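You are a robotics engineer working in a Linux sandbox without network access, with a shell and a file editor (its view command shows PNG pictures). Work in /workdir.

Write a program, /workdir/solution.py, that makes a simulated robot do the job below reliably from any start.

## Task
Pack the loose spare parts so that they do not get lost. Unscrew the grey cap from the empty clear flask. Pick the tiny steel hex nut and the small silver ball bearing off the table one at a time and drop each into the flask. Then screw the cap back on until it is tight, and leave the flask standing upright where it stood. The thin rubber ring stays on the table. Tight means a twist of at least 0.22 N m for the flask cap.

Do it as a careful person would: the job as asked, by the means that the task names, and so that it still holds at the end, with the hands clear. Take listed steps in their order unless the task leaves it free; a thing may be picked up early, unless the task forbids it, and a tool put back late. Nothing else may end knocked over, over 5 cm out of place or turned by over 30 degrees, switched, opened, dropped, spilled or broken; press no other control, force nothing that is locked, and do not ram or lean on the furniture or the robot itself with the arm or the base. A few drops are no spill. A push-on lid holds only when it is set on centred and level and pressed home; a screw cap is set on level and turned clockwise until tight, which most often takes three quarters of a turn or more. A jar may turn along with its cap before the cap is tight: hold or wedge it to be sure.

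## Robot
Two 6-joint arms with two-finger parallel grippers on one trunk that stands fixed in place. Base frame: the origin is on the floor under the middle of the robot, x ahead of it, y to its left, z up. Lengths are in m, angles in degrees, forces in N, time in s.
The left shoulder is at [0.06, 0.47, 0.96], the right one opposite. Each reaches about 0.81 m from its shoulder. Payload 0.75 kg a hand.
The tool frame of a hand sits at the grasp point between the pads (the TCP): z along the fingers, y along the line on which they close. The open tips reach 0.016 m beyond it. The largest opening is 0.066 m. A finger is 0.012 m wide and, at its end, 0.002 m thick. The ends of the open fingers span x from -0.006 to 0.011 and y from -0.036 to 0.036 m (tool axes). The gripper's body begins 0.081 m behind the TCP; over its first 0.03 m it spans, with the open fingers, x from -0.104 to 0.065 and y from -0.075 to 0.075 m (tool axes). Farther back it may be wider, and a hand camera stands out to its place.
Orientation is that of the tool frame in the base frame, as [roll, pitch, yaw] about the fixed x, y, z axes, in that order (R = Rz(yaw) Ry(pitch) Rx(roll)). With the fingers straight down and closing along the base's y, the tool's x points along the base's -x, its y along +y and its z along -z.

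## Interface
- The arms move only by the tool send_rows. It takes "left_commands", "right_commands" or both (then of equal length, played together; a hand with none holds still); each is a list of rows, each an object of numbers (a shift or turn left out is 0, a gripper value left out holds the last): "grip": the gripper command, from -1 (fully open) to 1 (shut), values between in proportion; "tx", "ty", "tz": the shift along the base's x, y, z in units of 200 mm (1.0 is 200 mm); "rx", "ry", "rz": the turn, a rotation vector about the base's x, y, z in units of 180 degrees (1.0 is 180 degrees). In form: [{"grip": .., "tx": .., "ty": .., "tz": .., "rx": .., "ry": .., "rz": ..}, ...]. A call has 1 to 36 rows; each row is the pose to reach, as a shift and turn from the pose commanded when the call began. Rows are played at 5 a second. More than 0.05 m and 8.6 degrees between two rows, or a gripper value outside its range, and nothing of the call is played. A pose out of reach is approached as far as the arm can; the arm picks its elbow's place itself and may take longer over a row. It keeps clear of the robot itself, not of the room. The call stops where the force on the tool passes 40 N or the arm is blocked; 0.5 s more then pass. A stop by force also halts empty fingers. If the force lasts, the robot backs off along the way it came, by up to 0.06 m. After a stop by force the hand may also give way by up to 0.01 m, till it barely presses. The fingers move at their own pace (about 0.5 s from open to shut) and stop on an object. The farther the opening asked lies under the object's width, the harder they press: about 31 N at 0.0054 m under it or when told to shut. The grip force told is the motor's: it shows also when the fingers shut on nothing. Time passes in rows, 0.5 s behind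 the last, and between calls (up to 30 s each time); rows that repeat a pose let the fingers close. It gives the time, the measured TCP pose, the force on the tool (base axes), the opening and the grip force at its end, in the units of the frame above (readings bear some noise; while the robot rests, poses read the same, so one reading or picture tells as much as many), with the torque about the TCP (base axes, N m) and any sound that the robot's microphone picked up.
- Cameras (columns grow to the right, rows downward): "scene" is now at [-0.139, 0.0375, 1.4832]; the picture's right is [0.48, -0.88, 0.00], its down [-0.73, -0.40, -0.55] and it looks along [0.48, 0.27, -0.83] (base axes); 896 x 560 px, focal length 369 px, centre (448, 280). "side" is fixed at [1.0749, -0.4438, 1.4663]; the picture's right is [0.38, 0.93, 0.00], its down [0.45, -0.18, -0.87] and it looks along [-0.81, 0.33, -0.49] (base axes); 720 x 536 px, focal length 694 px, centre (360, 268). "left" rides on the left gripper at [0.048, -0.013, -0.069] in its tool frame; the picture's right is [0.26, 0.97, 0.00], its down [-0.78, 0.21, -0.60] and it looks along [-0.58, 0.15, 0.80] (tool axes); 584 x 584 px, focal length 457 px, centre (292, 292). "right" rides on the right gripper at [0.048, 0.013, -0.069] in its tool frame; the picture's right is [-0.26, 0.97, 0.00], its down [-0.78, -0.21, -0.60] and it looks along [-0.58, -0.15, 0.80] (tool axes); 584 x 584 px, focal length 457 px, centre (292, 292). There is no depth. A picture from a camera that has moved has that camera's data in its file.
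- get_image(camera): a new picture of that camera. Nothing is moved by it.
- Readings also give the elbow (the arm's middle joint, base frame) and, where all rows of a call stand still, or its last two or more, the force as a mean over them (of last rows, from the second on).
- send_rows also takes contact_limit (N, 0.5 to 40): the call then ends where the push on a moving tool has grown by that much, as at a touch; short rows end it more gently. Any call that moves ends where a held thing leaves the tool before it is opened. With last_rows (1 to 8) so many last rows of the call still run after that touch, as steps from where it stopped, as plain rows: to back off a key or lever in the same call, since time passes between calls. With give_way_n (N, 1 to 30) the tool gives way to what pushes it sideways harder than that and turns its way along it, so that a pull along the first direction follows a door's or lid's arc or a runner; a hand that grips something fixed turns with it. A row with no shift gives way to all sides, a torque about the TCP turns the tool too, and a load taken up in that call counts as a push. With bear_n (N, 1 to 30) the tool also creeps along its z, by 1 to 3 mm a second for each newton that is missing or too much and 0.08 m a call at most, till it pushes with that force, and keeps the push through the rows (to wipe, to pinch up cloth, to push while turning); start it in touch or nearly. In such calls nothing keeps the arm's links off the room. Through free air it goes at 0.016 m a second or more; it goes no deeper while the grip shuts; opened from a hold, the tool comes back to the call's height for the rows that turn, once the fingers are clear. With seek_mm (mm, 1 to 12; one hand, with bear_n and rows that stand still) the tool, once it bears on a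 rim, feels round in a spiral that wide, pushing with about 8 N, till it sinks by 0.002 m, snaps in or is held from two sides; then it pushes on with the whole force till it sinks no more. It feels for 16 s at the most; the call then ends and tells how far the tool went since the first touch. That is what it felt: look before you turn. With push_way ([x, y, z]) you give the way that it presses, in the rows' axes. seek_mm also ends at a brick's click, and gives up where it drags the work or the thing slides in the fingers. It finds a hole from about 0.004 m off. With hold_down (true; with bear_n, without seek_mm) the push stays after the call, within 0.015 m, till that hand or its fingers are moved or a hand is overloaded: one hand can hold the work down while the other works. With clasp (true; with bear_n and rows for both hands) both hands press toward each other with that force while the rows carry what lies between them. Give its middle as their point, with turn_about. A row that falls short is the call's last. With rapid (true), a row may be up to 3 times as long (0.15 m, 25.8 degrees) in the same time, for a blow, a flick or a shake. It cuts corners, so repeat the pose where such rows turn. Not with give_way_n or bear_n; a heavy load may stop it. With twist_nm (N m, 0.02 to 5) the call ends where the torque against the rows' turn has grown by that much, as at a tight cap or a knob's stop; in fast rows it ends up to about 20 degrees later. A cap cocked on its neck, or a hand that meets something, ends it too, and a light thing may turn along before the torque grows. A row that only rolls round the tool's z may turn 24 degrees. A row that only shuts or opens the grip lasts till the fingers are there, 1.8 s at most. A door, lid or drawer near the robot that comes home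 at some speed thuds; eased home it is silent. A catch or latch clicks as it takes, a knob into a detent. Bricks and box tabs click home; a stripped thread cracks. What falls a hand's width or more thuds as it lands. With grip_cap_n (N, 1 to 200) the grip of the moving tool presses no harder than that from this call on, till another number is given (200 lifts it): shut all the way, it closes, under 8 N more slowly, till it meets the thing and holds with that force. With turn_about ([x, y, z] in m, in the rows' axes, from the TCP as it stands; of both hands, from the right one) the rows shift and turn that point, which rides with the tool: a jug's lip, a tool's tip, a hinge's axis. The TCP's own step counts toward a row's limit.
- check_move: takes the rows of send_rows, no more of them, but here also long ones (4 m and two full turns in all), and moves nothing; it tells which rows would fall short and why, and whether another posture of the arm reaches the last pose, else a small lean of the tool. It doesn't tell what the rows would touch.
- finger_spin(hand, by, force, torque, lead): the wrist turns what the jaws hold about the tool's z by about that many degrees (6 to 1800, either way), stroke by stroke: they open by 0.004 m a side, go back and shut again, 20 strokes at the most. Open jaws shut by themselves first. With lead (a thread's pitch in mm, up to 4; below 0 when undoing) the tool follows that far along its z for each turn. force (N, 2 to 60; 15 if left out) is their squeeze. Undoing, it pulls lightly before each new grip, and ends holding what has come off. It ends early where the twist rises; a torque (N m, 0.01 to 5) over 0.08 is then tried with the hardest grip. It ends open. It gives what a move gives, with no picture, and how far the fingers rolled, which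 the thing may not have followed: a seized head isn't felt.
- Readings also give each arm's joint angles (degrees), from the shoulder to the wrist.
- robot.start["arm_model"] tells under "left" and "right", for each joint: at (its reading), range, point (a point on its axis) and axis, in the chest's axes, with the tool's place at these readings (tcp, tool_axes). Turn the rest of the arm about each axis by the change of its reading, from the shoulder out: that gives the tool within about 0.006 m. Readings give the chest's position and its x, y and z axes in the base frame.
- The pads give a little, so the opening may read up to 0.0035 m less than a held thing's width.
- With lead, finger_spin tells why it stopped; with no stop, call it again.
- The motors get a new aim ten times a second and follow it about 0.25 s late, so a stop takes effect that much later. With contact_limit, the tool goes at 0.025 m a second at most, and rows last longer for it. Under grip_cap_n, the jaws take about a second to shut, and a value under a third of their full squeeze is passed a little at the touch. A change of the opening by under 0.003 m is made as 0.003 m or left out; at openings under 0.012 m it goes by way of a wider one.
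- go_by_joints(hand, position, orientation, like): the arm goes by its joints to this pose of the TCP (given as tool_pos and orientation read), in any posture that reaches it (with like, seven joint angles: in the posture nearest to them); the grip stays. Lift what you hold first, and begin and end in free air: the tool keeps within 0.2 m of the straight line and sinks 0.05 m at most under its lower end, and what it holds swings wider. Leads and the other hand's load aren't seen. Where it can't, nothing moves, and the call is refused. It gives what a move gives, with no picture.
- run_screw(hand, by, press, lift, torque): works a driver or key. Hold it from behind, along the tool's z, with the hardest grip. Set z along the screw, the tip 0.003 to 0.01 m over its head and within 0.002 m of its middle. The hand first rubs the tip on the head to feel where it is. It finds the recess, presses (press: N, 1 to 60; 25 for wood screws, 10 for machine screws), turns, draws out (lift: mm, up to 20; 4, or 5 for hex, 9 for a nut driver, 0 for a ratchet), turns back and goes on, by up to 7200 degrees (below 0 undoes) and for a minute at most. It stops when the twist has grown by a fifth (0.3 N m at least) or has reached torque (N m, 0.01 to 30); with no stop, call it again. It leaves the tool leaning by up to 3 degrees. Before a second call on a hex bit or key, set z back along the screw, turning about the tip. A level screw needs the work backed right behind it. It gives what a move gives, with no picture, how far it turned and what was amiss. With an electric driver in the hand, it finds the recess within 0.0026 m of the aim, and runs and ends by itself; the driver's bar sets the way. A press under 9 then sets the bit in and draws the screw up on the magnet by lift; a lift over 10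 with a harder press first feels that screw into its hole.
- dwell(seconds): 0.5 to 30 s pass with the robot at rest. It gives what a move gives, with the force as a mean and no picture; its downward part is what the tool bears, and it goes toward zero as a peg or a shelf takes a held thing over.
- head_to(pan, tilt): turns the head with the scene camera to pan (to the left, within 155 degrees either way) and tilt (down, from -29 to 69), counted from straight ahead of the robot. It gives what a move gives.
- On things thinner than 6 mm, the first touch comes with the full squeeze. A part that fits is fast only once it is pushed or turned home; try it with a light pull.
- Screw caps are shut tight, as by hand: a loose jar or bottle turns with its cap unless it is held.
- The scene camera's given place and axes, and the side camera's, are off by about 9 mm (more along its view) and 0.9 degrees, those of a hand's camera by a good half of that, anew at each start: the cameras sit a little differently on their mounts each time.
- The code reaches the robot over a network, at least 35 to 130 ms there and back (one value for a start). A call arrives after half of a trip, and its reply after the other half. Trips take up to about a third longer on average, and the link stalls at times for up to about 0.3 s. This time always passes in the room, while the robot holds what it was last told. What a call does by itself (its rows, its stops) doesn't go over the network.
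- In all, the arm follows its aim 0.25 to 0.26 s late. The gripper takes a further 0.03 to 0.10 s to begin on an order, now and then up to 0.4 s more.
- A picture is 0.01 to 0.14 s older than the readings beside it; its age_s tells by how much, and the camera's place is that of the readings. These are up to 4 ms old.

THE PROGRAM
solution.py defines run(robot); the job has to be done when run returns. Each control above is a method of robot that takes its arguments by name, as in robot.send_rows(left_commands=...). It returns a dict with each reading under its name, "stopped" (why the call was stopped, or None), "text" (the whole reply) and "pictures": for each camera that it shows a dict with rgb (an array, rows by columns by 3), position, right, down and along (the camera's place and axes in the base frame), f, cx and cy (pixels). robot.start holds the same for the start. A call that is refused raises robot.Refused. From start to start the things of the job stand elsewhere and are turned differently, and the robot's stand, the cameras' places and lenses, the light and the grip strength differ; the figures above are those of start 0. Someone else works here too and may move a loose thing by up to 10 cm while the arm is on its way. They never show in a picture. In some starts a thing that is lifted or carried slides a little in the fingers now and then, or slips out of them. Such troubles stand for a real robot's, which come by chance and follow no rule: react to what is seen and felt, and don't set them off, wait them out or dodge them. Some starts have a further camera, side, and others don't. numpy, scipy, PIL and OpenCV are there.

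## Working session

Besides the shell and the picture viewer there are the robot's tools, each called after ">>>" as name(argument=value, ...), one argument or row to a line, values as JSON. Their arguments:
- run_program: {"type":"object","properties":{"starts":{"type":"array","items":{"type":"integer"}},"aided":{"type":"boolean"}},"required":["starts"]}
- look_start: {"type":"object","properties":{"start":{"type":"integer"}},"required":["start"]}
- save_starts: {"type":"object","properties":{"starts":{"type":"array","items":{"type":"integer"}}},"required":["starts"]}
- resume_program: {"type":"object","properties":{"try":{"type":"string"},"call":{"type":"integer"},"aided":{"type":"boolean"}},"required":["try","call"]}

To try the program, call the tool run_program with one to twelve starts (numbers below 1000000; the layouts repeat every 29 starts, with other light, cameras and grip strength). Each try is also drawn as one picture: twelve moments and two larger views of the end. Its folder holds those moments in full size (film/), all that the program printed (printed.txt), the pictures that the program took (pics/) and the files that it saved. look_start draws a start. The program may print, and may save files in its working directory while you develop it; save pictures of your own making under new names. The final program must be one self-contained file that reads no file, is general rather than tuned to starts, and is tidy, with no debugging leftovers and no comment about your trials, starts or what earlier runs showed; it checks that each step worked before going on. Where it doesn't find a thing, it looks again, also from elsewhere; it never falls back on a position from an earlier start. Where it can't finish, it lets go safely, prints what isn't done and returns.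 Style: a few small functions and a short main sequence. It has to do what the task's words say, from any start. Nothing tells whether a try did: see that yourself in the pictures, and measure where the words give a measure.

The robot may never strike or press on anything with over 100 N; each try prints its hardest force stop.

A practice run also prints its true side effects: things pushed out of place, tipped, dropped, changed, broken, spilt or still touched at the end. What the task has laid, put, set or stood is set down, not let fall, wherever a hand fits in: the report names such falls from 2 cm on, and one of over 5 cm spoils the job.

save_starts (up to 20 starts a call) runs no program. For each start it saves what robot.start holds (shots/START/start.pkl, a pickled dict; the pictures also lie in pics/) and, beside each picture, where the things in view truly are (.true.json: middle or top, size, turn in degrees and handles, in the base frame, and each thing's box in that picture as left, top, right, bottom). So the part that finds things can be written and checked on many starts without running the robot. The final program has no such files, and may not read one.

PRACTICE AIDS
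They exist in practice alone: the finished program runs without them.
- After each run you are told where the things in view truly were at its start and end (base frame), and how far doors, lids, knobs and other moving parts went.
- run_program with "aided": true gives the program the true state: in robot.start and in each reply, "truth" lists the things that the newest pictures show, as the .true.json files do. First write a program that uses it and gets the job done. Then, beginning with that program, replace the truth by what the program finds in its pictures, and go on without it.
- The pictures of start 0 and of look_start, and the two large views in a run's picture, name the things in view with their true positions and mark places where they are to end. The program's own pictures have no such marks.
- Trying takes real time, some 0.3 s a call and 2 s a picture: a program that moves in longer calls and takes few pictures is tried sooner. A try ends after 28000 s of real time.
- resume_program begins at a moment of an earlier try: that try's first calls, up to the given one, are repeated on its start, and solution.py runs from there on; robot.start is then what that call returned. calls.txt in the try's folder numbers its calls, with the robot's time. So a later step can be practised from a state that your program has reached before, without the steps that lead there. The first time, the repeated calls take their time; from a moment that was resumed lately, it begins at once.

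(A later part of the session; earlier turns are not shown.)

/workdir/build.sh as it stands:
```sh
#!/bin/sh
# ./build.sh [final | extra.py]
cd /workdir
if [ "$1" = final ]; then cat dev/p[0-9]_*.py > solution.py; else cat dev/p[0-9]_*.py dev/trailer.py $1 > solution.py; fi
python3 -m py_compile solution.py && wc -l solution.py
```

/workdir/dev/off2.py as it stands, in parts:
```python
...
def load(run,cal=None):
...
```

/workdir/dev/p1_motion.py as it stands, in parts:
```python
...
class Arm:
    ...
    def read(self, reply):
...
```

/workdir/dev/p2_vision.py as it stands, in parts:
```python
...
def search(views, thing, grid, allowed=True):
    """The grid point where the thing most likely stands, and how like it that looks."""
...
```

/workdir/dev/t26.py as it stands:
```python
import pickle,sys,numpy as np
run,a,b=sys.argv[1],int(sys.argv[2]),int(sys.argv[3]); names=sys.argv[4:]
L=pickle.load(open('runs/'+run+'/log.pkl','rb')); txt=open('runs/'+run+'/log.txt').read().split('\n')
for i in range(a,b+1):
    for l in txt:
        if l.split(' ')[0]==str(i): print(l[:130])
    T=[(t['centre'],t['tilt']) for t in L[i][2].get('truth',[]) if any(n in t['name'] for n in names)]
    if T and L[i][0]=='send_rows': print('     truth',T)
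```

```bash
cd /workdir; python3 - <<'E'
import glob,re
for f in sorted(glob.glob('runs/02[125]_*/log.txt')):
    L=open(f).read().split('\n')
    free=[float(re.search(r'tw (\S+)',l).group(1)) for l in L if ' roll ' in l and float(re.search(r' w (\S+)',l).group(1))>0.06]
    k=[i for i,l in enumerate(L) if 'tight' in l]
    if not k: continue
    rolls=[(float(re.search(r'tw (\S+)',l).group(1)),int(re.search(r'q7 (\S+)',l).group(1))) for l in L[k[-1]-14:k[-1]] if ' roll ' in l]
    print(f[5:-8],free,' '.join('%.2f@%d'%r for r in rolls[-9:]))
E
```

```text
021_start11 [] -0.07@-109 -0.04@-58 -0.12@-6 -0.12@45 -0.29@96 -0.36@98 -0.39@102 -0.47@104
021_start12 [] -0.07@-110 -0.07@-58 -0.08@-7 -0.06@45 -0.28@96 -0.38@98 -0.44@101 -0.42@103
021_start14 [] -0.14@112 -0.10@61 -0.11@10 -0.03@-42 -0.29@-93 -0.38@-95 -0.42@-98 -0.46@-101
021_start15 [] -0.07@109 -0.07@57 -0.08@6 -0.06@-46 -0.30@-96 -0.38@-99 -0.44@-102 -0.44@-105
021_start16 [] -0.06@-111 -0.05@-60 -0.11@-9 -0.07@43 -0.31@94 -0.42@97 -0.41@99 -0.45@102
021_start17 [] -0.10@-106 -0.09@-55 -0.13@-3 -0.05@48 -0.33@100 -0.38@102 -0.44@105 -0.46@108
021_start18 [] -0.07@111 -0.14@60 -0.11@8 -0.14@-43 -0.33@-94 -0.38@-96 -0.43@-99 -0.46@-102
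021_start20 [] -0.11@-112 -0.05@-61 -0.07@-10 -0.08@42 -0.35@93 -0.37@96 -0.45@98
021_start23 [] -0.09@107 -0.09@56 -0.08@4 -0.06@-48 -0.33@-98 -0.41@-101 -0.38@-104 -0.46@-106
021_start24 [] -0.11@111 -0.09@59 -0.12@7 -0.06@-44 -0.32@-95 -0.34@-97 -0.40@-100 -0.41@-103
021_start25 [] -0.08@-109 -0.06@-58 -0.07@-6 -0.10@45 -0.37@96 -0.38@99 -0.48@101
021_start8 [] -0.08@111 -0.11@59 -0.07@8 -0.09@-43 -0.11@-95 0.15@-113 -0.41@-114 -0.42@-117 -0.44@-120
022_start26 [] 0.00@-108 -0.05@-56 -0.11@-5 -0.06@47 -0.34@98 -0.41@100 -0.45@103 -0.46@106
022_start27 [] -0.10@-110 -0.08@-59 -0.08@-7 -0.13@44 -0.33@95 -0.38@98 -0.43@100 -0.43@103
022_start28 [] -0.09@-113 -0.06@-61 -0.10@-10 -0.11@42 -0.31@93 -0.40@96 -0.41@98 -0.46@101
022_start29 [] -0.05@107 -0.10@55 -0.11@3 -0.09@-48 -0.26@-99 -0.38@-102 -0.34@-104 -0.47@-107
022_start30 [] -0.09@-110 -0.07@-58 -0.09@-7 -0.06@45 -0.31@96 -0.38@99 -0.42@102 -0.50@105
022_start32 [] -0.15@-104 -0.12@-52 -0.12@0 -0.09@52 -0.38@102 -0.42@105 -0.44@108 -0.47@110
022_start33 [] -0.07@109 -0.10@57 -0.07@6 -0.07@-46 -0.36@-96 -0.35@-99 -0.46@-102
022_start35 [] -0.06@107 -0.10@56 -0.11@4 -0.08@-48 -0.35@-98 -0.38@-101 -0.43@-104 -0.45@-106
022_start38 [] -0.15@111 -0.15@60 -0.05@7 -0.11@-45 -0.11@-96 0.30@-116 -0.33@-116 -0.54@-118
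022_start42 [] -0.06@-108 -0.08@-56 -0.06@-5 -0.04@47 -0.33@98 -0.42@101 -0.44@103 -0.48@106
022_start50 [] -0.08@-107 -0.05@-56 -0.08@-4 -0.12@48 -0.31@99 -0.41@101 -0.40@104 -0.50@106
022_start51 [] -0.12@108 -0.15@56 -0.12@5 -0.11@-46 -0.33@-98 -0.40@-100 -0.42@-103 -0.48@-106
025_start52 [] -0.10@108 -0.09@56 -0.04@4 -0.10@-47 -0.38@-98 -0.43@-100 -0.44@-103 -0.50@-106
025_start53 [] -0.10@110 -0.13@59 -0.07@7 -0.10@-45 -0.31@-96 -0.42@-98 -0.39@-101 -0.49@-103
025_start54 [] -0.13@-109 -0.10@-58 -0.07@-6 -0.09@45 -0.33@96 -0.39@99 -0.42@101 -0.36@105
025_start55 [] -0.08@-109 -0.08@-58 -0.10@-6 -0.09@45 -0.07@97 0.24@116 -0.37@116 -0.41@119 -0.50@122
025_start56 [] -0.09@-110 -0.08@-58 -0.08@-7 -0.10@45 -0.35@96 -0.42@99 -0.44@101 -0.49@104
025_start57 [] -0.05@-113 -0.11@-61 -0.09@-9 -0.09@42 -0.36@92 -0.38@96 -0.46@98
025_start58 [] -0.04@106 -0.07@55 -0.06@4 -0.05@-48 -0.32@-99 -0.36@-102 -0.40@-105 -0.46@-107
025_start59 [] -0.08@-110 -0.13@-58 -0.13@-7 -0.07@45 -0.39@95 -0.39@98 -0.45@101
025_start60 [] -0.11@-109 -0.04@-57 -0.05@-5 -0.12@46 -0.36@97 -0.41@99 -0.43@102 -0.45@105
025_start61 [] -0.08@-104 -0.09@-52 -0.08@0 -0.08@51 -0.38@102 -0.42@105 -0.43@107 -0.46@110
025_start62 [] -0.06@109 -0.10@58 -0.09@6 -0.06@-46 -0.32@-97 -0.35@-100 -0.45@-102 -0.45@-105
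025_start63 [] -0.06@112 -0.06@61 -0.07@9 -0.02@-43 -0.37@-93 -0.41@-96 -0.46@-99
```

```bash
cd /workdir; python3 - <<'E'
import glob,pickle
for f in sorted(glob.glob('runs/025_*/log.pkl'))[:6]:
    L=pickle.load(open(f,'rb')); T={}; first=None
    for n,k,o in L:
        T.update({t['name']:t for t in o.get('truth',[])})
        if first is None and 'flask cap' in T: first=dict(T['flask cap'])
    print(f,first); print('   ',T['flask cap'],T['water flask'])
E
ls runs/025_start54; cat runs/025_start54/*.txt | grep -i "tight\|twist" | head
```

```text
runs/025_start52/log.pkl {'name': 'flask cap', 'centre': [0.502, 0.016, 0.959], 'size': [0.044, 0.044, 0.036], 'yaw': -96.0, 'tilt': 0, 'foot_top_z': [0.941, 0.977]}
    {'name': 'flask cap', 'centre': [0.503, 0.012, 0.96], 'size': [0.044, 0.044, 0.036], 'yaw': -43.0, 'tilt': 0, 'foot_top_z': [0.942, 0.978]} {'name': 'water flask', 'centre': [0.503, 0.012, 0.887], 'size': [0.048, 0.048, 0.174], 'yaw': -98.0, 'tilt': 0, 'foot_top_z': [0.8, 0.974]}
runs/025_start53/log.pkl {'name': 'flask cap', 'centre': [0.413, 0.053, 0.959], 'size': [0.044, 0.044, 0.036], 'yaw': 146.0, 'tilt': 0, 'foot_top_z': [0.941, 0.977]}
    {'name': 'flask cap', 'centre': [0.412, 0.049, 0.96], 'size': [0.044, 0.044, 0.036], 'yaw': -152.0, 'tilt': 0, 'foot_top_z': [0.942, 0.978]} {'name': 'water flask', 'centre': [0.412, 0.049, 0.887], 'size': [0.048, 0.048, 0.174], 'yaw': 152.0, 'tilt': 0, 'foot_top_z': [0.8, 0.974]}
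runs/025_start54/log.pkl {'name': 'flask cap', 'centre': [0.494, 0.162, 0.959], 'size': [0.044, 0.044, 0.036], 'yaw': 91.0, 'tilt': 0, 'foot_top_z': [0.941, 0.977]}
    {'name': 'flask cap', 'centre': [0.491, 0.164, 0.96], 'size': [0.044, 0.044, 0.036], 'yaw': 151.0, 'tilt': 0, 'foot_top_z': [0.942, 0.978]} {'name': 'water flask', 'centre': [0.491, 0.164, 0.887], 'size': [0.048, 0.048, 0.174], 'yaw': 91.0, 'tilt': 0, 'foot_top_z': [0.8, 0.974]}
runs/025_start55/log.pkl {'name': 'flask cap', 'centre': [0.495, -0.039, 0.959], 'size': [0.044, 0.044, 0.036], 'yaw': 71.0, 'tilt': 0, 'foot_top_z': [0.941, 0.977]}
    {'name': 'flask cap', 'centre': [0.492, -0.035, 0.96], 'size': [0.044, 0.044, 0.036], 'yaw': 109.0, 'tilt': 0, 'foot_top_z': [0.942, 0.978]} {'name': 'water flask', 'centre': [0.492, -0.035, 0.887], 'size': [0.048, 0.048, 0.174], 'yaw': 76.0, 'tilt': 0, 'foot_top_z': [0.8, 0.974]}
runs/025_start56/log.pkl {'name': 'flask cap', 'centre': [0.345, -0.059, 0.959], 'size': [0.044, 0.044, 0.036], 'yaw': -75.0, 'tilt': 0, 'foot_top_z': [0.941, 0.977]}
    {'name': 'flask cap', 'centre': [0.341, -0.052, 0.96], 'size': [0.044, 0.044, 0.036], 'yaw': -21.0, 'tilt': 0, 'foot_top_z': [0.942, 0.978]} {'name': 'water flask', 'centre': [0.341, -0.052, 0.887], 'size': [0.048, 0.048, 0.174], 'yaw': -75.0, 'tilt': 0, 'foot_top_z': [0.8, 0.974]}
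runs/025_start57/log.pkl {'name': 'flask cap', 'centre': [0.428, -0.012, 0.959], 'size': [0.044, 0.044, 0.036], 'yaw': -148.0, 'tilt': 0, 'foot_top_z': [0.941, 0.977]}
    {'name': 'flask cap', 'centre': [0.427, -0.01, 0.96], 'size': [0.044, 0.044, 0.036], 'yaw': -90.0, 'tilt': 0, 'foot_top_z': [0.942, 0.978]} {'name': 'water flask', 'centre': [0.427, -0.01, 0.887], 'size': [0.048, 0.048, 0.174], 'yaw': -145.0, 'tilt': 0, 'foot_top_z': [0.8, 0.974]}
calls.txt
errors.npy
film
film.png
log.pkl
log.txt
pics
printed.txt
solution.py
states.pkl
231   tight r [ 0.3381 -0.0894  0.9646] w 0.0421 F [ 1.2 -0.1  5.9] tw -0.36 q7 105
```

```bash
cd /workdir; python3 - <<'E'
import glob,pickle
for r in ['025_start54','025_start55']:
    L=pickle.load(open(f'runs/{r}/log.pkl','rb')); txt=open(f'runs/{r}/log.txt').read().split('\n'); last=None
    for i,(n,k,o) in enumerate(L):
        T={t['name']:t for t in o.get('truth',[])}
        if 'flask cap' in T and 'water flask' in T:
            c,f=T['flask cap'],T['water flask']; s=(c['centre'][2],c['foot_top_z'],f['foot_top_z'],(c['yaw']-f['yaw']+180)%360-180,c['tilt'])
            if s!=last and c['centre'][2]>.9: print(r,i,n,s,[l[:100] for l in txt if l.split(' ')[0]==str(i)][-1:])
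            last=s
E
tail -5 runs/025_start54/calls.txt; ls runs/025_start54/film
```

```text
025_start54 0 start (0.959, [0.941, 0.977], [0.8, 0.974], 0.0, 0) ['0 ==withdraw left']
025_start54 47 send_rows (0.96, [0.941, 0.978], [0.8, 0.974], 0.0, 0) ['47   grip 0.045 l [0.4895 0.1588 0.886 ] w 0.0449 F [-4.4  4.2  5.1] tw 0.05 q7 1']
025_start54 49 send_rows (0.968, [0.95, 0.987], [0.808, 0.983], 0.0, 1) ['49   line [ 0.8 -0.1 -7.4] l [0.4901 0.1578 0.8946] w 0.0437 F [  6.4  -2.4 -13.7] tw 0.05 q7 1']
025_start54 50 send_rows (0.976, [0.958, 0.994], [0.816, 0.991], 0.0, 1) ['50   line [-1.7 -0.3 -0.9] l [ 0.3343 -0.0922  0.9011] w 0.0427 F [-6.2 12.9  3.9] tw -0.01 q7 1']
025_start54 51 send_rows (0.96, [0.941, 0.978], [0.8, 0.974], 0.0, 0) ['51   set_down -1.6']
025_start54 52 send_rows (0.96, [0.941, 0.978], [0.8, 0.974], 0.0, 1) []
025_start54 62 send_rows (0.96, [0.942, 0.978], [0.8, 0.975], 1.0, 1) ['62   grip 0.041 r [ 0.3383 -0.0848  0.9673] w 0.0426 F [-1.9 -1.7 -3.8] tw -0.03 q7 159']
025_start54 63 send_rows (0.96, [0.942, 0.978], [0.8, 0.975], 0.0, 1) ['63   grip 0.000 r [ 0.3383 -0.0849  0.9674] w 0.0421 F [10.  12.2 -0.3] tw -0.01 q7 159']
025_start54 64 send_rows (0.961, [0.942, 0.979], [0.8, 0.975], 40.0, 1) ['64   roll False r [ 0.3368 -0.0843  0.9679] w 0.0421 F [-3.7 -6.3 -4.6] tw 0.08 q7 120']
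025_start54 65 send_rows (0.963, [0.944, 0.982], [0.8, 0.975], -100.0, 2) []
025_start54 66 send_rows (0.965, [0.946, 0.984], [0.8, 0.975], -34.0, 2) ['66   roll False r [ 0.3374 -0.0843  0.9719] w 0.0421 F [ 1.6  0.7 -2.3] tw 0.04 q7 -166']
025_start54 67 send_rows (0.981, [0.962, 1.0], [0.8, 0.975], -34.0, 2) ['67   line [-0.3  0.1 -1.7] r [ 0.3372 -0.0842  0.9882] w 0.0421 F [ 0.5 -0.2 -9.1] tw -0.02 q7 -167']
025_start54 68 send_rows (1.017, [0.998, 1.036], [0.8, 0.975], -34.0, 2) ['68 plan cap right [0. 0.]']
025_start54 190 send_rows (1.022, [1.003, 1.04], [0.8, 0.974], -39.0, 1) []
025_start54 193 send_rows (1.008, [0.99, 1.026], [0.8, 0.974], -40.0, 1) ['193   line [1.  1.5 2.3] r [ 0.3397 -0.0886  1.0124] w 0.0421 F [11.1 14.8  6. ] tw 0.03 q7 -161']
025_start54 196 send_rows (0.997, [0.978, 1.015], [0.8, 0.974], -39.0, 1) ['196   settle [0.2 0.1 1.1]']
025_start54 197 send_rows (0.991, [0.972, 1.01], [0.8, 0.974], -39.0, 2) ['197   line [0.3 0.8 8.9] r [ 0.3392 -0.0889  0.9959] w 0.0419 F [10.  12.5 11.1] tw 0.03 q7 -161']
025_start54 198 send_rows (1.003, [0.983, 1.022], [0.8, 0.974], -39.0, 4) ['198   line [-0.4  0.4 -8.7] r [ 0.3385 -0.0893  1.0073] w 0.0419 F [-11.4 -16.5  -7.2] tw -0.00 q7 -']
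025_start54 201 send_rows (1.0, [0.981, 1.019], [0.8, 0.974], -39.0, 2) ['201   line [ 0.6 -0.6 -4.8] r [ 0.3388 -0.0909  1.005 ] w 0.0419 F [14.5 16.5  4.5] tw -0.02 q7 -161']
025_start54 204 send_rows (0.994, [0.976, 1.013], [0.8, 0.974], -39.0, 1) ['204   line [-0.5  0.8 -0.2] r [ 0.3375 -0.0896  0.9992] w 0.0420 F [13.  17.2  4.6] tw -0.03 q7 -160']
025_start54 207 send_rows (0.992, [0.974, 1.011], [0.8, 0.974], -39.0, 1) []
025_start54 208 send_rows (0.992, [0.973, 1.011], [0.8, 0.974], -39.0, 1) []
025_start54 209 send_rows (0.994, [0.976, 1.013], [0.8, 0.974], -39.0, 1) ['209   settle [-0.3 -0.4  0.6]']
025_start54 210 send_rows (0.98, [0.962, 0.999], [0.8, 0.974], -39.0, 1) ['210   line [-0.8  0.3 -0.6] r [ 0.3373 -0.0902  0.9848] w 0.0420 F [1.5 2.3 6.2] tw 0.05 q7 -160']
025_start54 211 send_rows (0.963, [0.944, 0.981], [0.8, 0.974], -38.0, 0) ['211   line [-0.1  0.8  2.9] r [ 0.3379 -0.0896  0.9672] w 0.0419 F [ 6.9  7.9 15.7] tw 0.05 q7 -160']
025_start54 223 send_rows (0.962, [0.944, 0.98], [0.8, 0.974], -38.0, 0) ['223   line [1.  0.4 2.8] r [ 0.338  -0.0901  0.9674] w 0.0421 F [ 5.   6.1 15.9] tw 0.03 q7 -161']
025_start54 224 send_rows (0.962, [0.944, 0.98], [0.8, 0.974], -89.0, 0) ['224   roll False r [ 0.3379 -0.0898  0.967 ] w 0.0421 F [-4.2 -2.9  6. ] tw -0.13 q7 -109']
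025_start54 225 send_rows (0.961, [0.943, 0.98], [0.8, 0.974], -140.0, 1) ['225   roll False r [ 0.3381 -0.0897  0.9665] w 0.0421 F [-2.  -2.3  6.2] tw -0.10 q7 -58']
025_start54 226 send_rows (0.961, [0.943, 0.979], [0.8, 0.974], 168.0, 1) ['226   roll False r [ 0.3383 -0.0898  0.9659] w 0.0421 F [-5.6 -6.9  4.1] tw -0.07 q7 -6']
025_start54 227 send_rows (0.96, [0.942, 0.979], [0.8, 0.974], 117.0, 1) ['227   roll False r [ 0.3385 -0.0898  0.9653] w 0.0421 F [-1.6 -1.4  7.5] tw -0.09 q7 45']
025_start54 228 send_rows (0.96, [0.942, 0.978], [0.8, 0.974], 66.0, 0) ['228   roll False r [ 0.3388 -0.0902  0.965 ] w 0.0421 F [-6.1 -7.5  1.8] tw -0.33 q7 96']
025_start54 229 send_rows (0.96, [0.942, 0.978], [0.8, 0.974], 63.0, 0) ['229   roll False r [ 0.3388 -0.0902  0.965 ] w 0.0421 F [-2.  -3.4  3.6] tw -0.39 q7 99']
025_start54 230 send_rows (0.96, [0.942, 0.978], [0.8, 0.974], 61.0, 0) ['230   roll False r [ 0.3388 -0.0901  0.9649] w 0.0421 F [ -9.2 -12.8   0.2] tw -0.42 q7 101']
025_start54 231 send_rows (0.96, [0.941, 0.978], [0.8, 0.974], 61.0, 0) ['231 ==withdraw right']
025_start54 232 send_rows (0.96, [0.942, 0.978], [0.8, 0.974], 61.0, 0) ['232   grip 0.066 r [ 0.338  -0.0895  0.9642] w 0.0659 F [0.5 1.4 4.7] tw -0.05 q7 106']
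025_start54 235 send_rows (0.969, [0.951, 0.988], [0.809, 0.984], 61.0, 1) ['235   line [-2.5  3.3 -6.1] l [ 0.3315 -0.0889  0.8946] w 0.0440 F [  5.4 -12.9 -13.8] tw -0.06 q7 1']
025_start54 236 send_rows (0.975, [0.957, 0.993], [0.815, 0.99], 61.0, 1) ['236   line [-1.3  3.3 -4.5] l [0.4879 0.1643 0.9021] w 0.0440 F [ 10.   -9.  -11.6] tw -0.04 q7 2']
025_start54 237 send_rows (0.96, [0.941, 0.978], [0.8, 0.974], 60.0, 0) ['237   set_down -4.4']
025_start54 238 send_rows (0.96, [0.942, 0.978], [0.8, 0.974], 60.0, 0) ['238   grip 0.066 l [0.4877 0.1628 0.8869] w 0.0659 F [-5.6  4.2  7.4] tw -0.00 q7 1']
025_start55 0 start (0.959, [0.941, 0.977], [0.8, 0.974], 0.0, 0) ['0 ==withdraw left']
025_start55 49 send_rows (0.96, [0.941, 0.978], [0.8, 0.974], 0.0, 0) ['49   grip 0.045 l [ 0.4943 -0.0391  0.8926] w 0.0460 F [-6.   8.8  4.1] tw 0.10 q7 -1']
025_start55 51 send_rows (0.969, [0.951, 0.988], [0.809, 0.984], 0.0, 1) ['51   line [-0.9  0.1 -6.4] l [ 0.4935 -0.039   0.9022] w 0.0452 F [ 10.  -14.  -12.2] tw -0.06 q7 -1']
025_start55 52 send_rows (0.976, [0.958, 0.994], [0.816, 0.99], 0.0, 0) ['52   line [-0.5 -0.7 -0.8] l [ 0.39   -0.1366  0.9077] w 0.0452 F [-8.8 17.3  4. ] tw -0.06 q7 -1']
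025_start55 53 send_rows (0.96, [0.941, 0.978], [0.8, 0.974], 0.0, 0) ['53   set_down -0.7']
025_start55 64 send_rows (0.96, [0.942, 0.978], [0.8, 0.974], 31.0, 0) ['64   roll False r [ 0.3875 -0.1365  0.964 ] w 0.0426 F [-0.1 -1.   3.2] tw 0.07 q7 121']
025_start55 65 send_rows (0.962, [0.944, 0.981], [0.8, 0.974], -109.0, 1) []
025_start55 66 send_rows (0.963, [0.944, 0.981], [0.8, 0.974], -42.0, 0) ['66   roll False r [ 0.3874 -0.1359  0.9665] w 0.0426 F [0.8 0.4 7.4] tw 0.03 q7 -166']
025_start55 67 send_rows (0.977, [0.959, 0.996], [0.8, 0.974], -41.0, 1) ['67   line [-1.9 -1.5 -3.2] r [ 0.3855 -0.1374  0.9813] w 0.0426 F [ -0.8  -0.2 -10.1] tw -0.01 q7 -1']
025_start55 68 send_rows (1.014, [0.996, 1.033], [0.8, 0.974], -41.0, 1) ['68 plan cap right [0. 0.]']
025_start55 138 send_rows (1.025, [1.007, 1.043], [0.8, 0.974], -50.0, 0) []
025_start55 141 send_rows (1.005, [0.987, 1.023], [0.8, 0.974], -49.0, 1) ['141   line [-0.9  1.5 -2. ] r [ 0.3864 -0.1362  1.0129] w 0.0426 F [-0.4  0.   4.7] tw -0.00 q7 -160']
025_start55 144 send_rows (0.994, [0.976, 1.013], [0.8, 0.974], -49.0, 1) ['144   line [-0.9  1.5 -1.4] r [ 0.3862 -0.1363  1.0019] w 0.0426 F [2.7 2.7 7.3] tw -0.05 q7 -160']
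025_start55 145 send_rows (0.994, [0.975, 1.012], [0.8, 0.974], -49.0, 1) []
025_start55 146 send_rows (0.993, [0.975, 1.012], [0.8, 0.974], -49.0, 1) []
025_start55 147 send_rows (0.994, [0.975, 1.012], [0.8, 0.974], -49.0, 1) []
025_start55 148 send_rows (0.994, [0.976, 1.013], [0.8, 0.974], -49.0, 1) ['148   settle [-0.   0.5 -0.3]']
025_start55 149 send_rows (0.984, [0.961, 1.006], [0.8, 0.974], -48.0, 12) ['149   line [1.4 1.1 1.8] r [ 0.3885 -0.1366  0.991 ] w 0.0426 F [2.3 2.9 6.6] tw 0.00 q7 -159']
025_start55 150 send_rows (0.963, [0.944, 0.983], [0.8, 0.974], -48.0, 3) ['150   line [0.8 0.2 2.3] r [ 0.388  -0.1376  0.9705] w 0.0422 F [-7.5 -6.5  4.6] tw 0.01 q7 -160']
025_start55 151 send_rows (0.963, [0.944, 0.981], [0.8, 0.974], -48.0, 0) ['151   grip 0.066 r [ 0.3879 -0.1376  0.9704] w 0.0661 F [2.3 3.4 0.8] tw 0.03 q7 -160']
025_start55 153 send_rows (0.962, [0.944, 0.981], [0.8, 0.974], -48.0, 0) []
025_start55 164 send_rows (0.963, [0.945, 0.981], [0.8, 0.974], -48.0, 0) ['164   grip 0.000 r [ 0.3848 -0.1389  0.9705] w 0.0426 F [-1.5 -2.4 -1.1] tw -0.02 q7 -160']
025_start55 165 send_rows (0.962, [0.944, 0.98], [0.8, 0.974], -48.0, 0) ['165   line [0.4 0.2 2.5] r [ 0.3852 -0.1387  0.97  ] w 0.0426 F [ 6.7  5.3 16.5] tw 0.00 q7 -160']
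025_start55 166 send_rows (0.962, [0.944, 0.98], [0.8, 0.974], -99.0, 0) ['166   roll False r [ 0.3853 -0.1375  0.9696] w 0.0426 F [10.6 13.4 18.3] tw -0.08 q7 -109']
025_start55 167 send_rows (0.962, [0.943, 0.98], [0.8, 0.974], -151.0, 0) ['167   roll False r [ 0.386  -0.1369  0.9694] w 0.0426 F [1.7 1.4 7.6] tw -0.08 q7 -58']
025_start55 168 send_rows (0.961, [0.943, 0.979], [0.8, 0.974], 158.0, 1) ['168   roll False r [ 0.3878 -0.1377  0.9685] w 0.0422 F [13.4 14.7 16.5] tw -0.10 q7 -6']
025_start55 169 send_rows (0.961, [0.942, 0.979], [0.8, 0.975], 106.0, 1) ['169   roll False r [ 0.3884 -0.1401  0.9674] w 0.0426 F [11.1  9.4 15.3] tw -0.09 q7 45']
025_start55 170 send_rows (0.96, [0.942, 0.978], [0.8, 0.975], 55.0, 1) ['170   roll False r [ 0.3877 -0.1412  0.9666] w 0.0426 F [ 8.1  5.6 13.8] tw -0.07 q7 97']
025_start55 171 send_rows (0.96, [0.941, 0.978], [0.8, 0.974], 38.0, 1) ['171   roll True r [ 0.3874 -0.1401  0.9663] w 0.0426 F [1.9 2.7 2.5] tw 0.24 q7 116']
025_start55 172 send_rows (0.96, [0.942, 0.978], [0.8, 0.974], 37.0, 0) ['172   roll False r [ 0.3874 -0.1401  0.9663] w 0.0426 F [4.5 2.8 2.9] tw -0.37 q7 116']
025_start55 173 send_rows (0.96, [0.941, 0.978], [0.8, 0.975], 35.0, 1) ['173   roll False r [ 0.3871 -0.1399  0.9664] w 0.0426 F [-5.5 -5.8  0.5] tw -0.41 q7 119']
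025_start55 174 send_rows (0.96, [0.941, 0.978], [0.8, 0.975], 33.0, 1) ['174 ==withdraw right']
025_start55 178 send_rows (0.978, [0.959, 0.996], [0.818, 0.992], 33.0, 1) ['178   line [-1.5  0.8  1.6] l [ 0.3861 -0.1434  0.9086] w 0.0441 F [  8.1 -19.1 -12.5] tw -0.05 q7 -']
025_start55 179 send_rows (0.98, [0.961, 0.998], [0.819, 0.995], 32.0, 1) ['179   line [0.2 1.9 2. ] l [ 0.4947 -0.037   0.9114] w 0.0441 F [ 13.6 -16.8 -12.2] tw 0.04 q7 -1']
025_start55 180 send_rows (0.964, [0.946, 0.983], [0.804, 0.979], 33.0, 1) ['180   line [0.6 2.9 6.1] l [ 0.4952 -0.036   0.8965] w 0.0441 F [-7.2 11.3  6.2] tw 0.03 q7 -1']
025_start55 181 send_rows (0.96, [0.941, 0.978], [0.8, 0.975], 33.0, 1) ['181   set_down -1.6']
025_start55 182 send_rows (0.96, [0.942, 0.978], [0.8, 0.974], 33.0, 0) ['182   grip 0.066 l [ 0.4962 -0.0397  0.892 ] w 0.0657 F [-8.3 12.8  4.9] tw 0.08 q7 -0']
237 428.4 s send_rows
238 430.1 s send_rows
239 432.3 s send_rows
240 432.4 s get_image
241 439.2 s send_rows
00_0s.png
01_21s.png
02_46s.png
03_80s.png
04_104s.png
05_135s.png
06_175s.png
07_209s.png
08_253s.png
09_300s.png
10_374s.png
11_439s.png
```

```bash
cd /workdir; ./build.sh; cat sum.sh; rm -f runs/024_*/log.pkl; rm -rf runs/0[01]*/pics
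```

```text
1042 solution.py
#!/bin/sh
for r in runs/$1_start*; do printf "%s: " ${r#runs/}; grep -E "TROUBLE|SHORT|change |STOP|  tight|set_down|Error|Traceback" $r/log.txt | grep -vE "torque grew|as was asked|STOP" | sed 's/the commanded pose.*//; s/(the readings.*//; s/tight.*tw/tw/; s/ q7.*//; s/!! TROUBLE/!!/; s/set_down/sd/; s/change/ch/; s/was stopped in//; s/the force on the tool passed its limit at//' | cut -c1-110 | tr '\n' ';' | sed 's/  */ /g'; echo; done
```

>>> run_program(
  starts=[64,65,66,67,68,69,70,71,72,73,74,75],
  aided=true,
)

```text
start 64: the program ran to its end; ended at 358 s after 181 calls; force stops 0; side effects: none; picture: runs/027_start64/film.png
truly, at the start (base frame, m): water flask middle [0.421, 0.093, 0.887], turned 176.0 degrees; small ball bearing middle [0.456, 0.207, 0.804], turned 90.0 degrees; steel nut middle [0.511, -0.067, 0.802], turned -60.0 degrees; flask cap middle [0.421, 0.093, 0.959], turned 176.0 degrees
truly, at the end (base frame, m): water flask middle [0.421, 0.091, 0.887], turned 175.0 degrees; small ball bearing middle [0.423, 0.088, 0.808], turned -43.0 degrees; steel nut middle [0.434, 0.101, 0.809], turned -59.0 degrees; flask cap middle [0.421, 0.091, 0.96], turned -130.0 degrees
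The job is done.

start 65: the program ran to its end; ended at 347 s after 179 calls; force stops 0; side effects: none; picture: runs/027_start65/film.png
truly, at the start (base frame, m): water flask middle [0.488, -0.111, 0.887], turned -176.0 degrees; small ball bearing middle [0.343, 0.007, 0.804], turned 14.0 degrees; steel nut middle [0.55, -0.207, 0.802], turned -137.0 degrees; flask cap middle [0.488, -0.111, 0.959], turned -176.0 degrees
truly, at the end (base frame, m): water flask middle [0.483, -0.105, 0.887], turned -178.0 degrees; small ball bearing middle [0.485, -0.11, 0.812], turned 80.0 degrees; steel nut middle [0.482, -0.113, 0.806], turned 112.0 degrees
The job is done.

start 66: the program ran to its end; ended at 639 s after 350 calls; force stops 0; side effects: none; picture: runs/027_start66/film.png
truly, at the start (base frame, m): water flask middle [0.352, 0.183, 0.887], turned 172.0 degrees; small ball bearing middle [0.472, 0.201, 0.804], turned 32.0 degrees; steel nut middle [0.497, -0.048, 0.802], turned -154.0 degrees; flask cap middle [0.352, 0.183, 0.959], turned 172.0 degrees
truly, at the end (base frame, m): water flask middle [0.352, 0.182, 0.887], turned 169.0 degrees; small ball bearing middle [0.351, 0.177, 0.811], turned 1.0 degrees; steel nut middle [0.363, 0.191, 0.806], turned -174.0 degrees; flask cap middle [0.352, 0.182, 0.96], turned -145.0 degrees
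the nut is not where it was; looking again
the flask is not where it was; looking again
The job is done.

start 67: the program ran to its end; ended at 354 s after 179 calls; force stops 0; side effects: none; picture: runs/027_start67/film.png
truly, at the start (base frame, m): water flask middle [0.287, 0.209, 0.887], turned 4.0 degrees; small ball bearing middle [0.37, 0.299, 0.804], turned -10.0 degrees; steel nut middle [0.458, -0.042, 0.802], turned -35.0 degrees; flask cap middle [0.287, 0.209, 0.959], turned 4.0 degrees
truly, at the end (base frame, m): water flask middle [0.287, 0.208, 0.887], turned 5.0 degrees; small ball bearing middle [0.287, 0.207, 0.815], turned -45.0 degrees; steel nut middle [0.28, 0.209, 0.809], turned -90.0 degrees; flask cap middle [0.287, 0.208, 0.96], turned 45.0 degrees
truly, parts that move: second fan switch turns from -9 (shut) to 9 (open) degrees: -9 at the start, -9 to -9 on the way, -9 at the end; second belt advance button slides from 0 (shut) to 5 (open) mm: -0 at the start, -0 to -0 on the way, -0 at the end
The job is done.

start 68: the program ran to its end; ended at 503 s after 256 calls; force stops 0; side effects: none; picture: runs/027_start68/film.png
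truly, at the start (base frame, m): water flask middle [0.31, -0.063, 0.887], turned -122.0 degrees; small ball bearing middle [0.349, 0.003, 0.804], turned 69.0 degrees; steel nut middle [0.401, -0.087, 0.802], turned 178.0 degrees; flask cap middle [0.31, -0.063, 0.959], turned -122.0 degrees; o-ring middle [0.486, -0.3, 0.801], turned -90.0 degrees
truly, at the end (base frame, m): water flask middle [0.309, -0.062, 0.887], turned -124.0 degrees; small ball bearing middle [0.305, -0.063, 0.811], turned 89.0 degrees; steel nut middle [0.294, -0.061, 0.806], turned -145.0 degrees; o-ring middle [0.486, -0.3, 0.801], turned -90.0 degrees; flask cap middle [0.309, -0.062, 0.96], turned -54.0 degrees
the left arm was stopped in row 6 (left hand): the held thing left the tool; the commanded pose is now the measured one; looking again
The job is done.

start 69: the program ran to its end; ended at 781 s after 426 calls; force stops 0; side effects: none; picture: runs/027_start69/film.png
truly, at the start (base frame, m): water flask middle [0.525, -0.066, 0.887], turned 142.0 degrees; small ball bearing middle [0.554, 0.082, 0.804], turned 49.0 degrees; steel nut middle [0.572, -0.169, 0.802], turned 156.0 degrees; flask cap middle [0.525, -0.066, 0.959], turned 142.0 degrees
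truly, at the end (base frame, m): water flask middle [0.526, -0.067, 0.887], turned 133.0 degrees; small ball bearing middle [0.531, -0.071, 0.811], turned -154.0 degrees; steel nut middle [0.513, -0.075, 0.806], turned -113.0 degrees
the right arm was stopped in row 3 (right hand): the held thing left the tool; the commanded pose is now the measured one; looking again
the nut was not found; looking again
the nut is not where it was; looking again
the nut is not where it was; looking again
the nut is not where it was; looking again
the nut was not found; looking again
Not done: pack the nut

start 70: the program ran to its end; ended at 384 s after 205 calls; force stops 0; side effects: none; picture: runs/027_start70/film.png
truly, at the start (base frame, m): water flask middle [0.359, 0.021, 0.887], turned -39.0 degrees; small ball bearing middle [0.362, 0.115, 0.804], turned -179.0 degrees; steel nut middle [0.53, -0.064, 0.802], turned -168.0 degrees; flask cap middle [0.359, 0.021, 0.959], turned -39.0 degrees; o-ring middle [0.53, -0.149, 0.801], turned -90.0 degrees
truly, at the end (base frame, m): water flask middle [0.354, 0.028, 0.887], turned -47.0 degrees; small ball bearing middle [0.354, 0.027, 0.811], turned 178.0 degrees; steel nut middle [0.355, 0.028, 0.806], turned -111.0 degrees
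The job is done.

start 71: the program ran to its end; ended at 441 s after 228 calls; force stops 0; side effects: none; picture: runs/027_start71/film.png
truly, at the start (base frame, m): water flask middle [0.265, -0.089, 0.887], turned -106.0 degrees; small ball bearing middle [0.245, 0.017, 0.804], turned -169.0 degrees; steel nut middle [0.294, -0.206, 0.802], turned -83.0 degrees; flask cap middle [0.265, -0.089, 0.959], turned -106.0 degrees; o-ring middle [0.466, -0.3, 0.801], turned -90.0 degrees
truly, at the end (base frame, m): water flask middle [0.263, -0.088, 0.887], turned -106.0 degrees; small ball bearing middle [0.263, -0.084, 0.808], turned -64.0 degrees; steel nut middle [0.265, -0.103, 0.806], turned -61.0 degrees; flask cap middle [0.263, -0.088, 0.96], turned -56.0 degrees
the right arm was stopped in row 7 (right hand): the held thing left the tool; the commanded pose is now the measured one; looking again
The job is done.

start 72: the program ran to its end; ended at 449 s after 247 calls; force stops 0; side effects: none; picture: runs/027_start72/film.png
truly, at the start (base frame, m): water flask middle [0.411, 0.133, 0.887], turned -49.0 degrees; small ball bearing middle [0.463, 0.239, 0.804], turned 30.0 degrees; steel nut middle [0.501, -0.045, 0.802], turned -42.0 degrees; flask cap middle [0.411, 0.133, 0.959], turned -49.0 degrees
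truly, at the end (base frame, m): water flask middle [0.406, 0.124, 0.887], turned -49.0 degrees; small ball bearing middle [0.406, 0.129, 0.818], turned 80.0 degrees; steel nut middle [0.395, 0.132, 0.806], turned -145.0 degrees; flask cap middle [0.406, 0.124, 0.96], turned 0.0 degrees
the right arm was stopped in row 9 (right hand): the held thing left the tool; the commanded pose is now the measured one; looking again
The job is done.

start 73: the program ran to its end; ended at 353 s after 185 calls; force stops 0; side effects: none; picture: runs/027_start73/film.png
truly, at the start (base frame, m): water flask middle [0.327, 0.024, 0.887], turned -91.0 degrees; small ball bearing middle [0.468, 0.178, 0.804], turned 152.0 degrees; steel nut middle [0.53, -0.155, 0.802], turned 15.0 degrees; flask cap middle [0.327, 0.024, 0.959], turned -91.0 degrees
truly, at the end (base frame, m): water flask middle [0.325, 0.02, 0.887], turned -91.0 degrees; small ball bearing middle [0.326, 0.021, 0.812], turned 111.0 degrees; steel nut middle [0.334, 0.024, 0.806], turned -116.0 degrees
The job is done.

start 74: the program ran to its end; ended at 384 s after 195 calls; force stops 0; side effects: none; picture: runs/027_start74/film.png
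truly, at the start (base frame, m): water flask middle [0.337, -0.004, 0.887], turned 73.0 degrees; small ball bearing middle [0.293, 0.073, 0.804], turned 23.0 degrees; steel nut middle [0.432, -0.116, 0.802], turned 178.0 degrees; flask cap middle [0.337, -0.004, 0.959], turned 73.0 degrees
truly, at the end (base frame, m): water flask middle [0.335, 0.0, 0.887], turned 69.0 degrees; small ball bearing middle [0.335, -0.006, 0.818], turned -33.0 degrees; steel nut middle [0.331, 0.008, 0.806], turned 138.0 degrees; o-ring middle [0.484, -0.3, 0.801], turned -90.0 degrees
The job is done.

start 75: the program ran to its end; ended at 357 s after 187 calls; force stops 1, the hardest at 40 N; side effects: none; picture: runs/027_start75/film.png
truly, at the start (base frame, m): water flask middle [0.41, -0.027, 0.887], turned -108.0 degrees; small ball bearing middle [0.334, 0.208, 0.804], turned 121.0 degrees; steel nut middle [0.466, -0.155, 0.802], turned -172.0 degrees; flask cap middle [0.41, -0.027, 0.959], turned -108.0 degrees
truly, at the end (base frame, m): water flask middle [0.408, -0.024, 0.887], turned -108.0 degrees; small ball bearing middle [0.406, -0.029, 0.81], turned 1.0 degrees; steel nut middle [0.419, -0.015, 0.807], turned -138.0 degrees
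The job is done.
```

```bash
cd /workdir; ./sum.sh 027; python3 dev/t26.py 027_start69 76 104 nut | cut -c1-150; grep "search nut\|pin . nut" runs/027_start69/log.txt | cut -c1-120
```

```text
027_start64: 52 sd -0.6;69 sd -0.6;97 ch 0.612;120 ch 0.925;122 SHORT out of reach, approached as far as the arm can: row 16 (row 16: the arm can't take that pose from ;134 sd 0.1;171 tw -0.46;177 sd -0.2;
027_start65: 53 sd 0.9;69 sd -1.4;94 ch 0.724;115 ch 1.018;128 sd -0.0;169 tw -0.47;175 sd -3.0;
027_start66: 52 sd 0.2;72 sd -0.7;82 !! the nut is not where it was;146 ch 0.449;185 ch 0.685;218 !! the flask is not where it was;220 sd 0.4;340 tw -0.44;346 sd -1.8;
027_start67: 41 SHORT out of reach, approached as far as the arm can: row 17 (row 17: the arm can't take that pose from t;53 sd 0.4;69 sd 0.6;96 ch 0.928;119 ch 0.837;169 tw -0.42;175 sd -2.9;
027_start68: 52 sd 0.5;70 sd -1.2;97 !! the left arm row 6 (left hand): the held thing left the tool; ;170 ch 0.474;194 ch 0.895;246 tw -0.45;252 sd -3.8;
027_start69: 41 SHORT out of reach, approached as far as the arm can: row 16 (row 16: the arm can't take that pose from t;53 sd -0.2;70 sd 1.3;89 !! the right arm row 3 (right hand): the held thing left the tool; ;129 !! the nut was not found;171 !! the nut is not where it was;214 !! the nut is not where it was;257 !! the nut is not where it was;298 !! the nut was not found;359 ch 0.906;415 tw -0.53;422 sd 4.4;
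027_start70: 54 sd 16.1;86 sd -0.5;92 SHORT out of reach, approached as far as the arm can: row 13 (row 13: the arm can't take that pose from t;113 ch 0.300;137 ch 0.640;195 tw -0.47;201 sd -1.4;
027_start71: 52 sd -0.3;69 sd -0.8;97 ch 0.565;109 !! the right arm row 7 (right hand): the held thing left the tool; ;169 ch 1.066;218 tw -0.49;224 sd 0.2;
027_start72: 55 sd -0.3;71 sd -1.2;90 !! the right arm row 9 (right hand): the held thing left the tool; ;154 ch 0.515;178 ch 0.865;192 sd 0.4;237 tw -0.39;243 sd -2.8;
027_start73: 51 sd 0.5;67 sd -1.4;97 ch 0.481;121 ch 0.714;175 tw -0.45;181 sd -1.5;
027_start74: 52 sd -0.1;72 sd -1.2;91 !! no hand has room for the nut at [ 0.43 -0.12 0.8 ];111 ch 0.568;135 ch 0.575;185 tw -0.49;191 sd -1.3;
027_start75: 54 sd -0.3;76 sd -0.7;104 ch 0.476;111 !! the left arm row 1 (left hand): 40 N ;127 ch 0.682;177 tw -0.48;183 sd -4.5;
76 ==pack nut
76 plan nut right [10.  0.]
     truth [([0.572, -0.169, 0.802], 0)]
     truth [([0.572, -0.169, 0.802], 0)]
78   pin r nut [ 0.5728 -0.17    0.7997] 0.61 off [ 0.8 -1.  -0.3] tilt 0
78   askew 5
78 plan nut right [10.  5.]
79   line [-0.1 -0.9 -5.1] r [ 0.5721 -0.1713  0.8339] w 0.0297 F [-22.8 -13.    1. ] tw -0.03 q7 -5
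     truth [([0.572, -0.169, 0.802], 0)]
80   pin r nut [ 0.5733 -0.1696  0.7982] 0.52 off [ 1.3 -0.6 -1.8] tilt 0
81   settle [-0.1  0.3 -1.4]
     truth [([0.572, -0.169, 0.802], 0)]
82   line [2.1 0.1 4.7] r [ 0.5785 -0.1673  0.8177] w 0.0294 F [-16.3  -9.5  11.1] tw 0.12 q7 -6
     truth [([0.572, -0.169, 0.802], 0)]
83   grip 0.014 r [ 0.5804 -0.168   0.8177] w 0.0143 F [-5.8 -4.  11.5] tw 0.03 q7 -6
     truth [([0.573, -0.17, 0.802], 0)]
84   grip 0.008 r [ 0.5812 -0.1675  0.8179] w 0.0095 F [-5.3 -2.9  8.3] tw -0.01 q7 -6
     truth [([0.575, -0.171, 0.803], 0)]
85   grip 0.000 r [ 0.5813 -0.1674  0.8179] w 0.0091 F [-8.2 -4.2  7.9] tw 0.03 q7 -6
     truth [([0.575, -0.171, 0.803], 0)]
86   line [ 1.1  1.3 -4.7] r [ 0.5769 -0.1698  0.8476] w 0.0091 F [18.3 11.3 -4.6] tw 0.01 q7 -6
86 plan nut right [0. 0.]
     truth [([0.571, -0.173, 0.832], 0)]
     truth [([0.381, -0.128, 1.052], 8)]
88   pin r flask [ 0.3814 -0.1293  0.7961] 0.81 off [ 0.4 -0.3 -3.9] tilt 0
89   STOP stopped in row 3 (right hand): the held thing left the tool; the commanded pose is now the measured one
89    heard: thud
89 !! TROUBLE the right arm was stopped in row 3 (right hand): the held thing left the tool; the commanded pose is now the measure
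89 ==recover
89 ==withdraw left
     truth [([0.371, -0.139, 0.806], 0)]
90   grip 0.066 l [0.2736 0.4666 1.1442] w 0.0661 F [-2.5  0.8 -3.1] tw 0.01 q7 -1
     truth [([0.371, -0.139, 0.806], 0)]
91 ==withdraw right
     truth [([0.371, -0.139, 0.806], 0)]
92   grip 0.030 r [ 0.3876 -0.1204  1.0393] w 0.0301 F [2.1 1.8 1.5] tw -0.02 q7 -0
     truth [([0.371, -0.139, 0.806], 0)]
     truth [([0.371, -0.139, 0.806], 0)]
     truth [([0.371, -0.139, 0.806], 0)]
     truth [([0.371, -0.139, 0.806], 0)]
     truth [([0.371, -0.139, 0.806], 0)]
     truth [([0.371, -0.139, 0.806], 0)]
     truth [([0.371, -0.139, 0.806], 0)]
40 search nut [ 0.5692 -0.1704  0.8   ] 0.29 off [-2.8 -1.4  0. ] tilt 0
78   pin r nut [ 0.5728 -0.17    0.7997] 0.61 off [ 0.8 -1.  -0.3] tilt 0
80   pin r nut [ 0.5733 -0.1696  0.7982] 0.52 off [ 1.3 -0.6 -1.8] tilt 0
129 search nut [0.4564 0.3636 0.8   ] 0.04 off [ 85.4 502.6  -4. ] tilt 0
169 search nut [0.5056 0.3744 0.8   ] 0.08 off [134.6 513.4  -4. ] tilt 0
171   pin l nut [0.5229 0.3794 0.8   ] -0.00 off [151.9 518.4  -4. ] tilt 0
212 search nut [0.5044 0.3756 0.8   ] 0.06 off [133.4 514.6  -4. ] tilt 0
214   pin l nut [0.4433 0.3129 0.8005] 0.00 off [ 72.3 451.9  -3.5] tilt 0
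255 search nut [0.4564 0.3636 0.8   ] 0.06 off [ 85.4 502.6  -4. ] tilt 0
257   pin l nut [0.3947 0.3012 0.7988] -0.01 off [ 23.7 440.2  -5.2] tilt 0
298 search nut [ 0.598  -0.1272  0.8   ] 0.05 off [227.   11.8  -4. ] tilt 0
338 search nut [0.4576 0.3948 0.8   ] 0.07 off [ 86.6 533.8  -4. ] tilt 0
```

```bash
cd /workdir; grep -B14 -A3 "flask is not where" runs/027_start66/log.txt | cut -c1-130; for s in 68 71 72; do grep -B7 -A2 "STOP.*left the tool" runs/027_start$s/log.txt | cut -c1-130; grep "search nut" runs/027_start$s/log.txt; done
```

```text
208   settle [ 3.  -1.1  0.7]
209   grip 0.047 l [0.4394 0.3639 0.8226] w 0.0466 F [ 4.5 -0.4 -6.7] tw -0.05 q7 3
210   grip 0.041 l [0.4393 0.3634 0.823 ] w 0.0422 F [ 6.3 -2.1 -0.2] tw 0.05 q7 2
211   grip 0.000 l [0.4377 0.3643 0.8232] w 0.0418 F [ 1.4 -0.6  0.2] tw 0.06 q7 3
212   line [-1.3  0.8 -1.3] l [0.4362 0.3652 0.8519] w 0.0418 F [ 0.2 -0.7 -9.8] tw 0.03 q7 2
214   pin l cap [0.3948 0.1318 1.0043] 0.62 off [ 1.8  4.8 -1.7] tilt 1
214   pin l cap [0.3931 0.1322 1.0018] 0.27 off [ 0.1  5.2 -4.2] tilt 1
214   held [ 3.9  0.  25.1] lean 0.8
215   pin l flask [0.3968 0.1319 0.7956] 0.34 off [ 2.8  4.9 -4.4] tilt 0
216   line [ 0.5 -1.5  2.6] l [0.3958 0.1336 1.0124] w 0.0418 F [-3.3  1.8  2.7] tw -0.03 q7 162
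217   pin l cap [0.3976 0.1304 0.9873] 0.64 off [ 2.6  4.4 -1.7] tilt 1
217   pin l cap [0.3978 0.13   0.9863] 0.30 off [ 2.8  4.  -2.7] tilt 1
217   held [ 4.1 -0.1 25.1] lean 0.9
218   pin l flask [0.3969 0.1318 0.7963] 0.25 off [ 2.9  4.8 -3.7] tilt 0
218 !! TROUBLE the flask is not where it was
218 ==recover
218 ==put_down left
218 plan cap left [1. 0.]
91   settle [-1.2  0.8 -0.9]
92   line [0.7 0.  6.1] l [ 0.3982 -0.0879  0.8219] w 0.0301 F [-10.6  19.9   7.2] tw -0.07 q7 -5
93   grip 0.014 l [ 0.3994 -0.0887  0.8217] w 0.0140 F [-5.5  8.3  9.1] tw 0.07 q7 -6
94   grip 0.008 l [ 0.3999 -0.0887  0.8217] w 0.0095 F [-5.9 10.1  7.4] tw -0.07 q7 -6
95   grip 0.000 l [ 0.3995 -0.0892  0.8214] w 0.0091 F [-1.7  4.2  7.1] tw 0.02 q7 -6
96   line [-1.9 -0.8 -4.1] l [ 0.3863 -0.0702  0.8438] w 0.0091 F [ 10.8 -18.4  -6.7] tw 0.11 q7 -6
96 plan nut left [50.  0.]
97   STOP stopped in row 6 (left hand): the held thing left the tool; the commanded pose is now the measured one
97    heard: thud
97 !! TROUBLE the left arm was stopped in row 6 (left hand): the held thing left the tool; the commanded pose is now the measured 
40 search nut [ 0.4012 -0.0876  0.8   ] 0.28 off [ 0.2 -0.6  0. ] tilt 0
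137 search nut [ 0.4396 -0.138   0.8   ] 0.26 off [0.6 1.  0. ] tilt 180
103   settle [-0.4 -0.8  0.2]
104   line [ 1.6 -0.5  0.9] r [0.2511 0.024  0.8119] w 0.0479 F [-0.2  3.3 14.1] tw -0.04 q7 1
105   grip 0.031 r [0.2513 0.0245 0.8119] w 0.0331 F [ 1.8  5.8 13.5] tw -0.02 q7 1
106   grip 0.025 r [0.2514 0.0246 0.8121] w 0.0270 F [-2.7 -5.7 12.2] tw -0.03 q7 1
107   grip 0.000 r [0.2514 0.0247 0.8121] w 0.0266 F [-1.8 -3.8 11.2] tw 0.02 q7 1
108   line [-1.1 -3.  -8.5] r [0.2503 0.0218 0.8386] w 0.0266 F [-0.4 -3.  -9.5] tw -0.02 q7 2
108 plan bearing right [0. 0.]
109   STOP stopped in row 7 (right hand): the held thing left the tool; the commanded pose is now the measured one
109    heard: thud
109 !! TROUBLE the right arm was stopped in row 7 (right hand): the held thing left the tool; the commanded pose is now the measur
40 search nut [ 0.2944 -0.2052  0.8   ] 0.38 off [0.4 0.8 0. ] tilt 0
84   settle [ 0.6  0.2 -1. ]
85   line [1.  3.  6.6] r [ 0.5097 -0.0359  0.8206] w 0.0299 F [-19.9 -20.    6.6] tw 0.11 q7 35
86   grip 0.014 r [ 0.512  -0.0374  0.8204] w 0.0143 F [-9.7 -9.6  7.6] tw 0.05 q7 35
87   grip 0.008 r [ 0.5133 -0.0362  0.8205] w 0.0095 F [-11.3 -13.    4.9] tw 0.06 q7 35
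88   grip 0.000 r [ 0.5134 -0.0361  0.8205] w 0.0090 F [-7.7 -7.   7.4] tw 0.04 q7 35
89   line [ 1.4  1.1 -2.6] r [ 0.5028 -0.039   0.8505] w 0.0090 F [19.6 20.6 -5.9] tw -0.03 q7 36
89 plan nut right [50.  0.]
90   STOP stopped in row 9 (right hand): the held thing left the tool; the commanded pose is now the measured one
90    heard: thud
90 !! TROUBLE the right arm was stopped in row 9 (right hand): the held thing left the tool; the commanded pose is now the measure
40 search nut [ 0.5044 -0.0396  0.8   ] 0.31 off [3.4 5.4 0. ] tilt 0
130 search nut [0.4204 0.036  0.8   ] 0.26 off [0.4 4.  0. ] tilt 0
```

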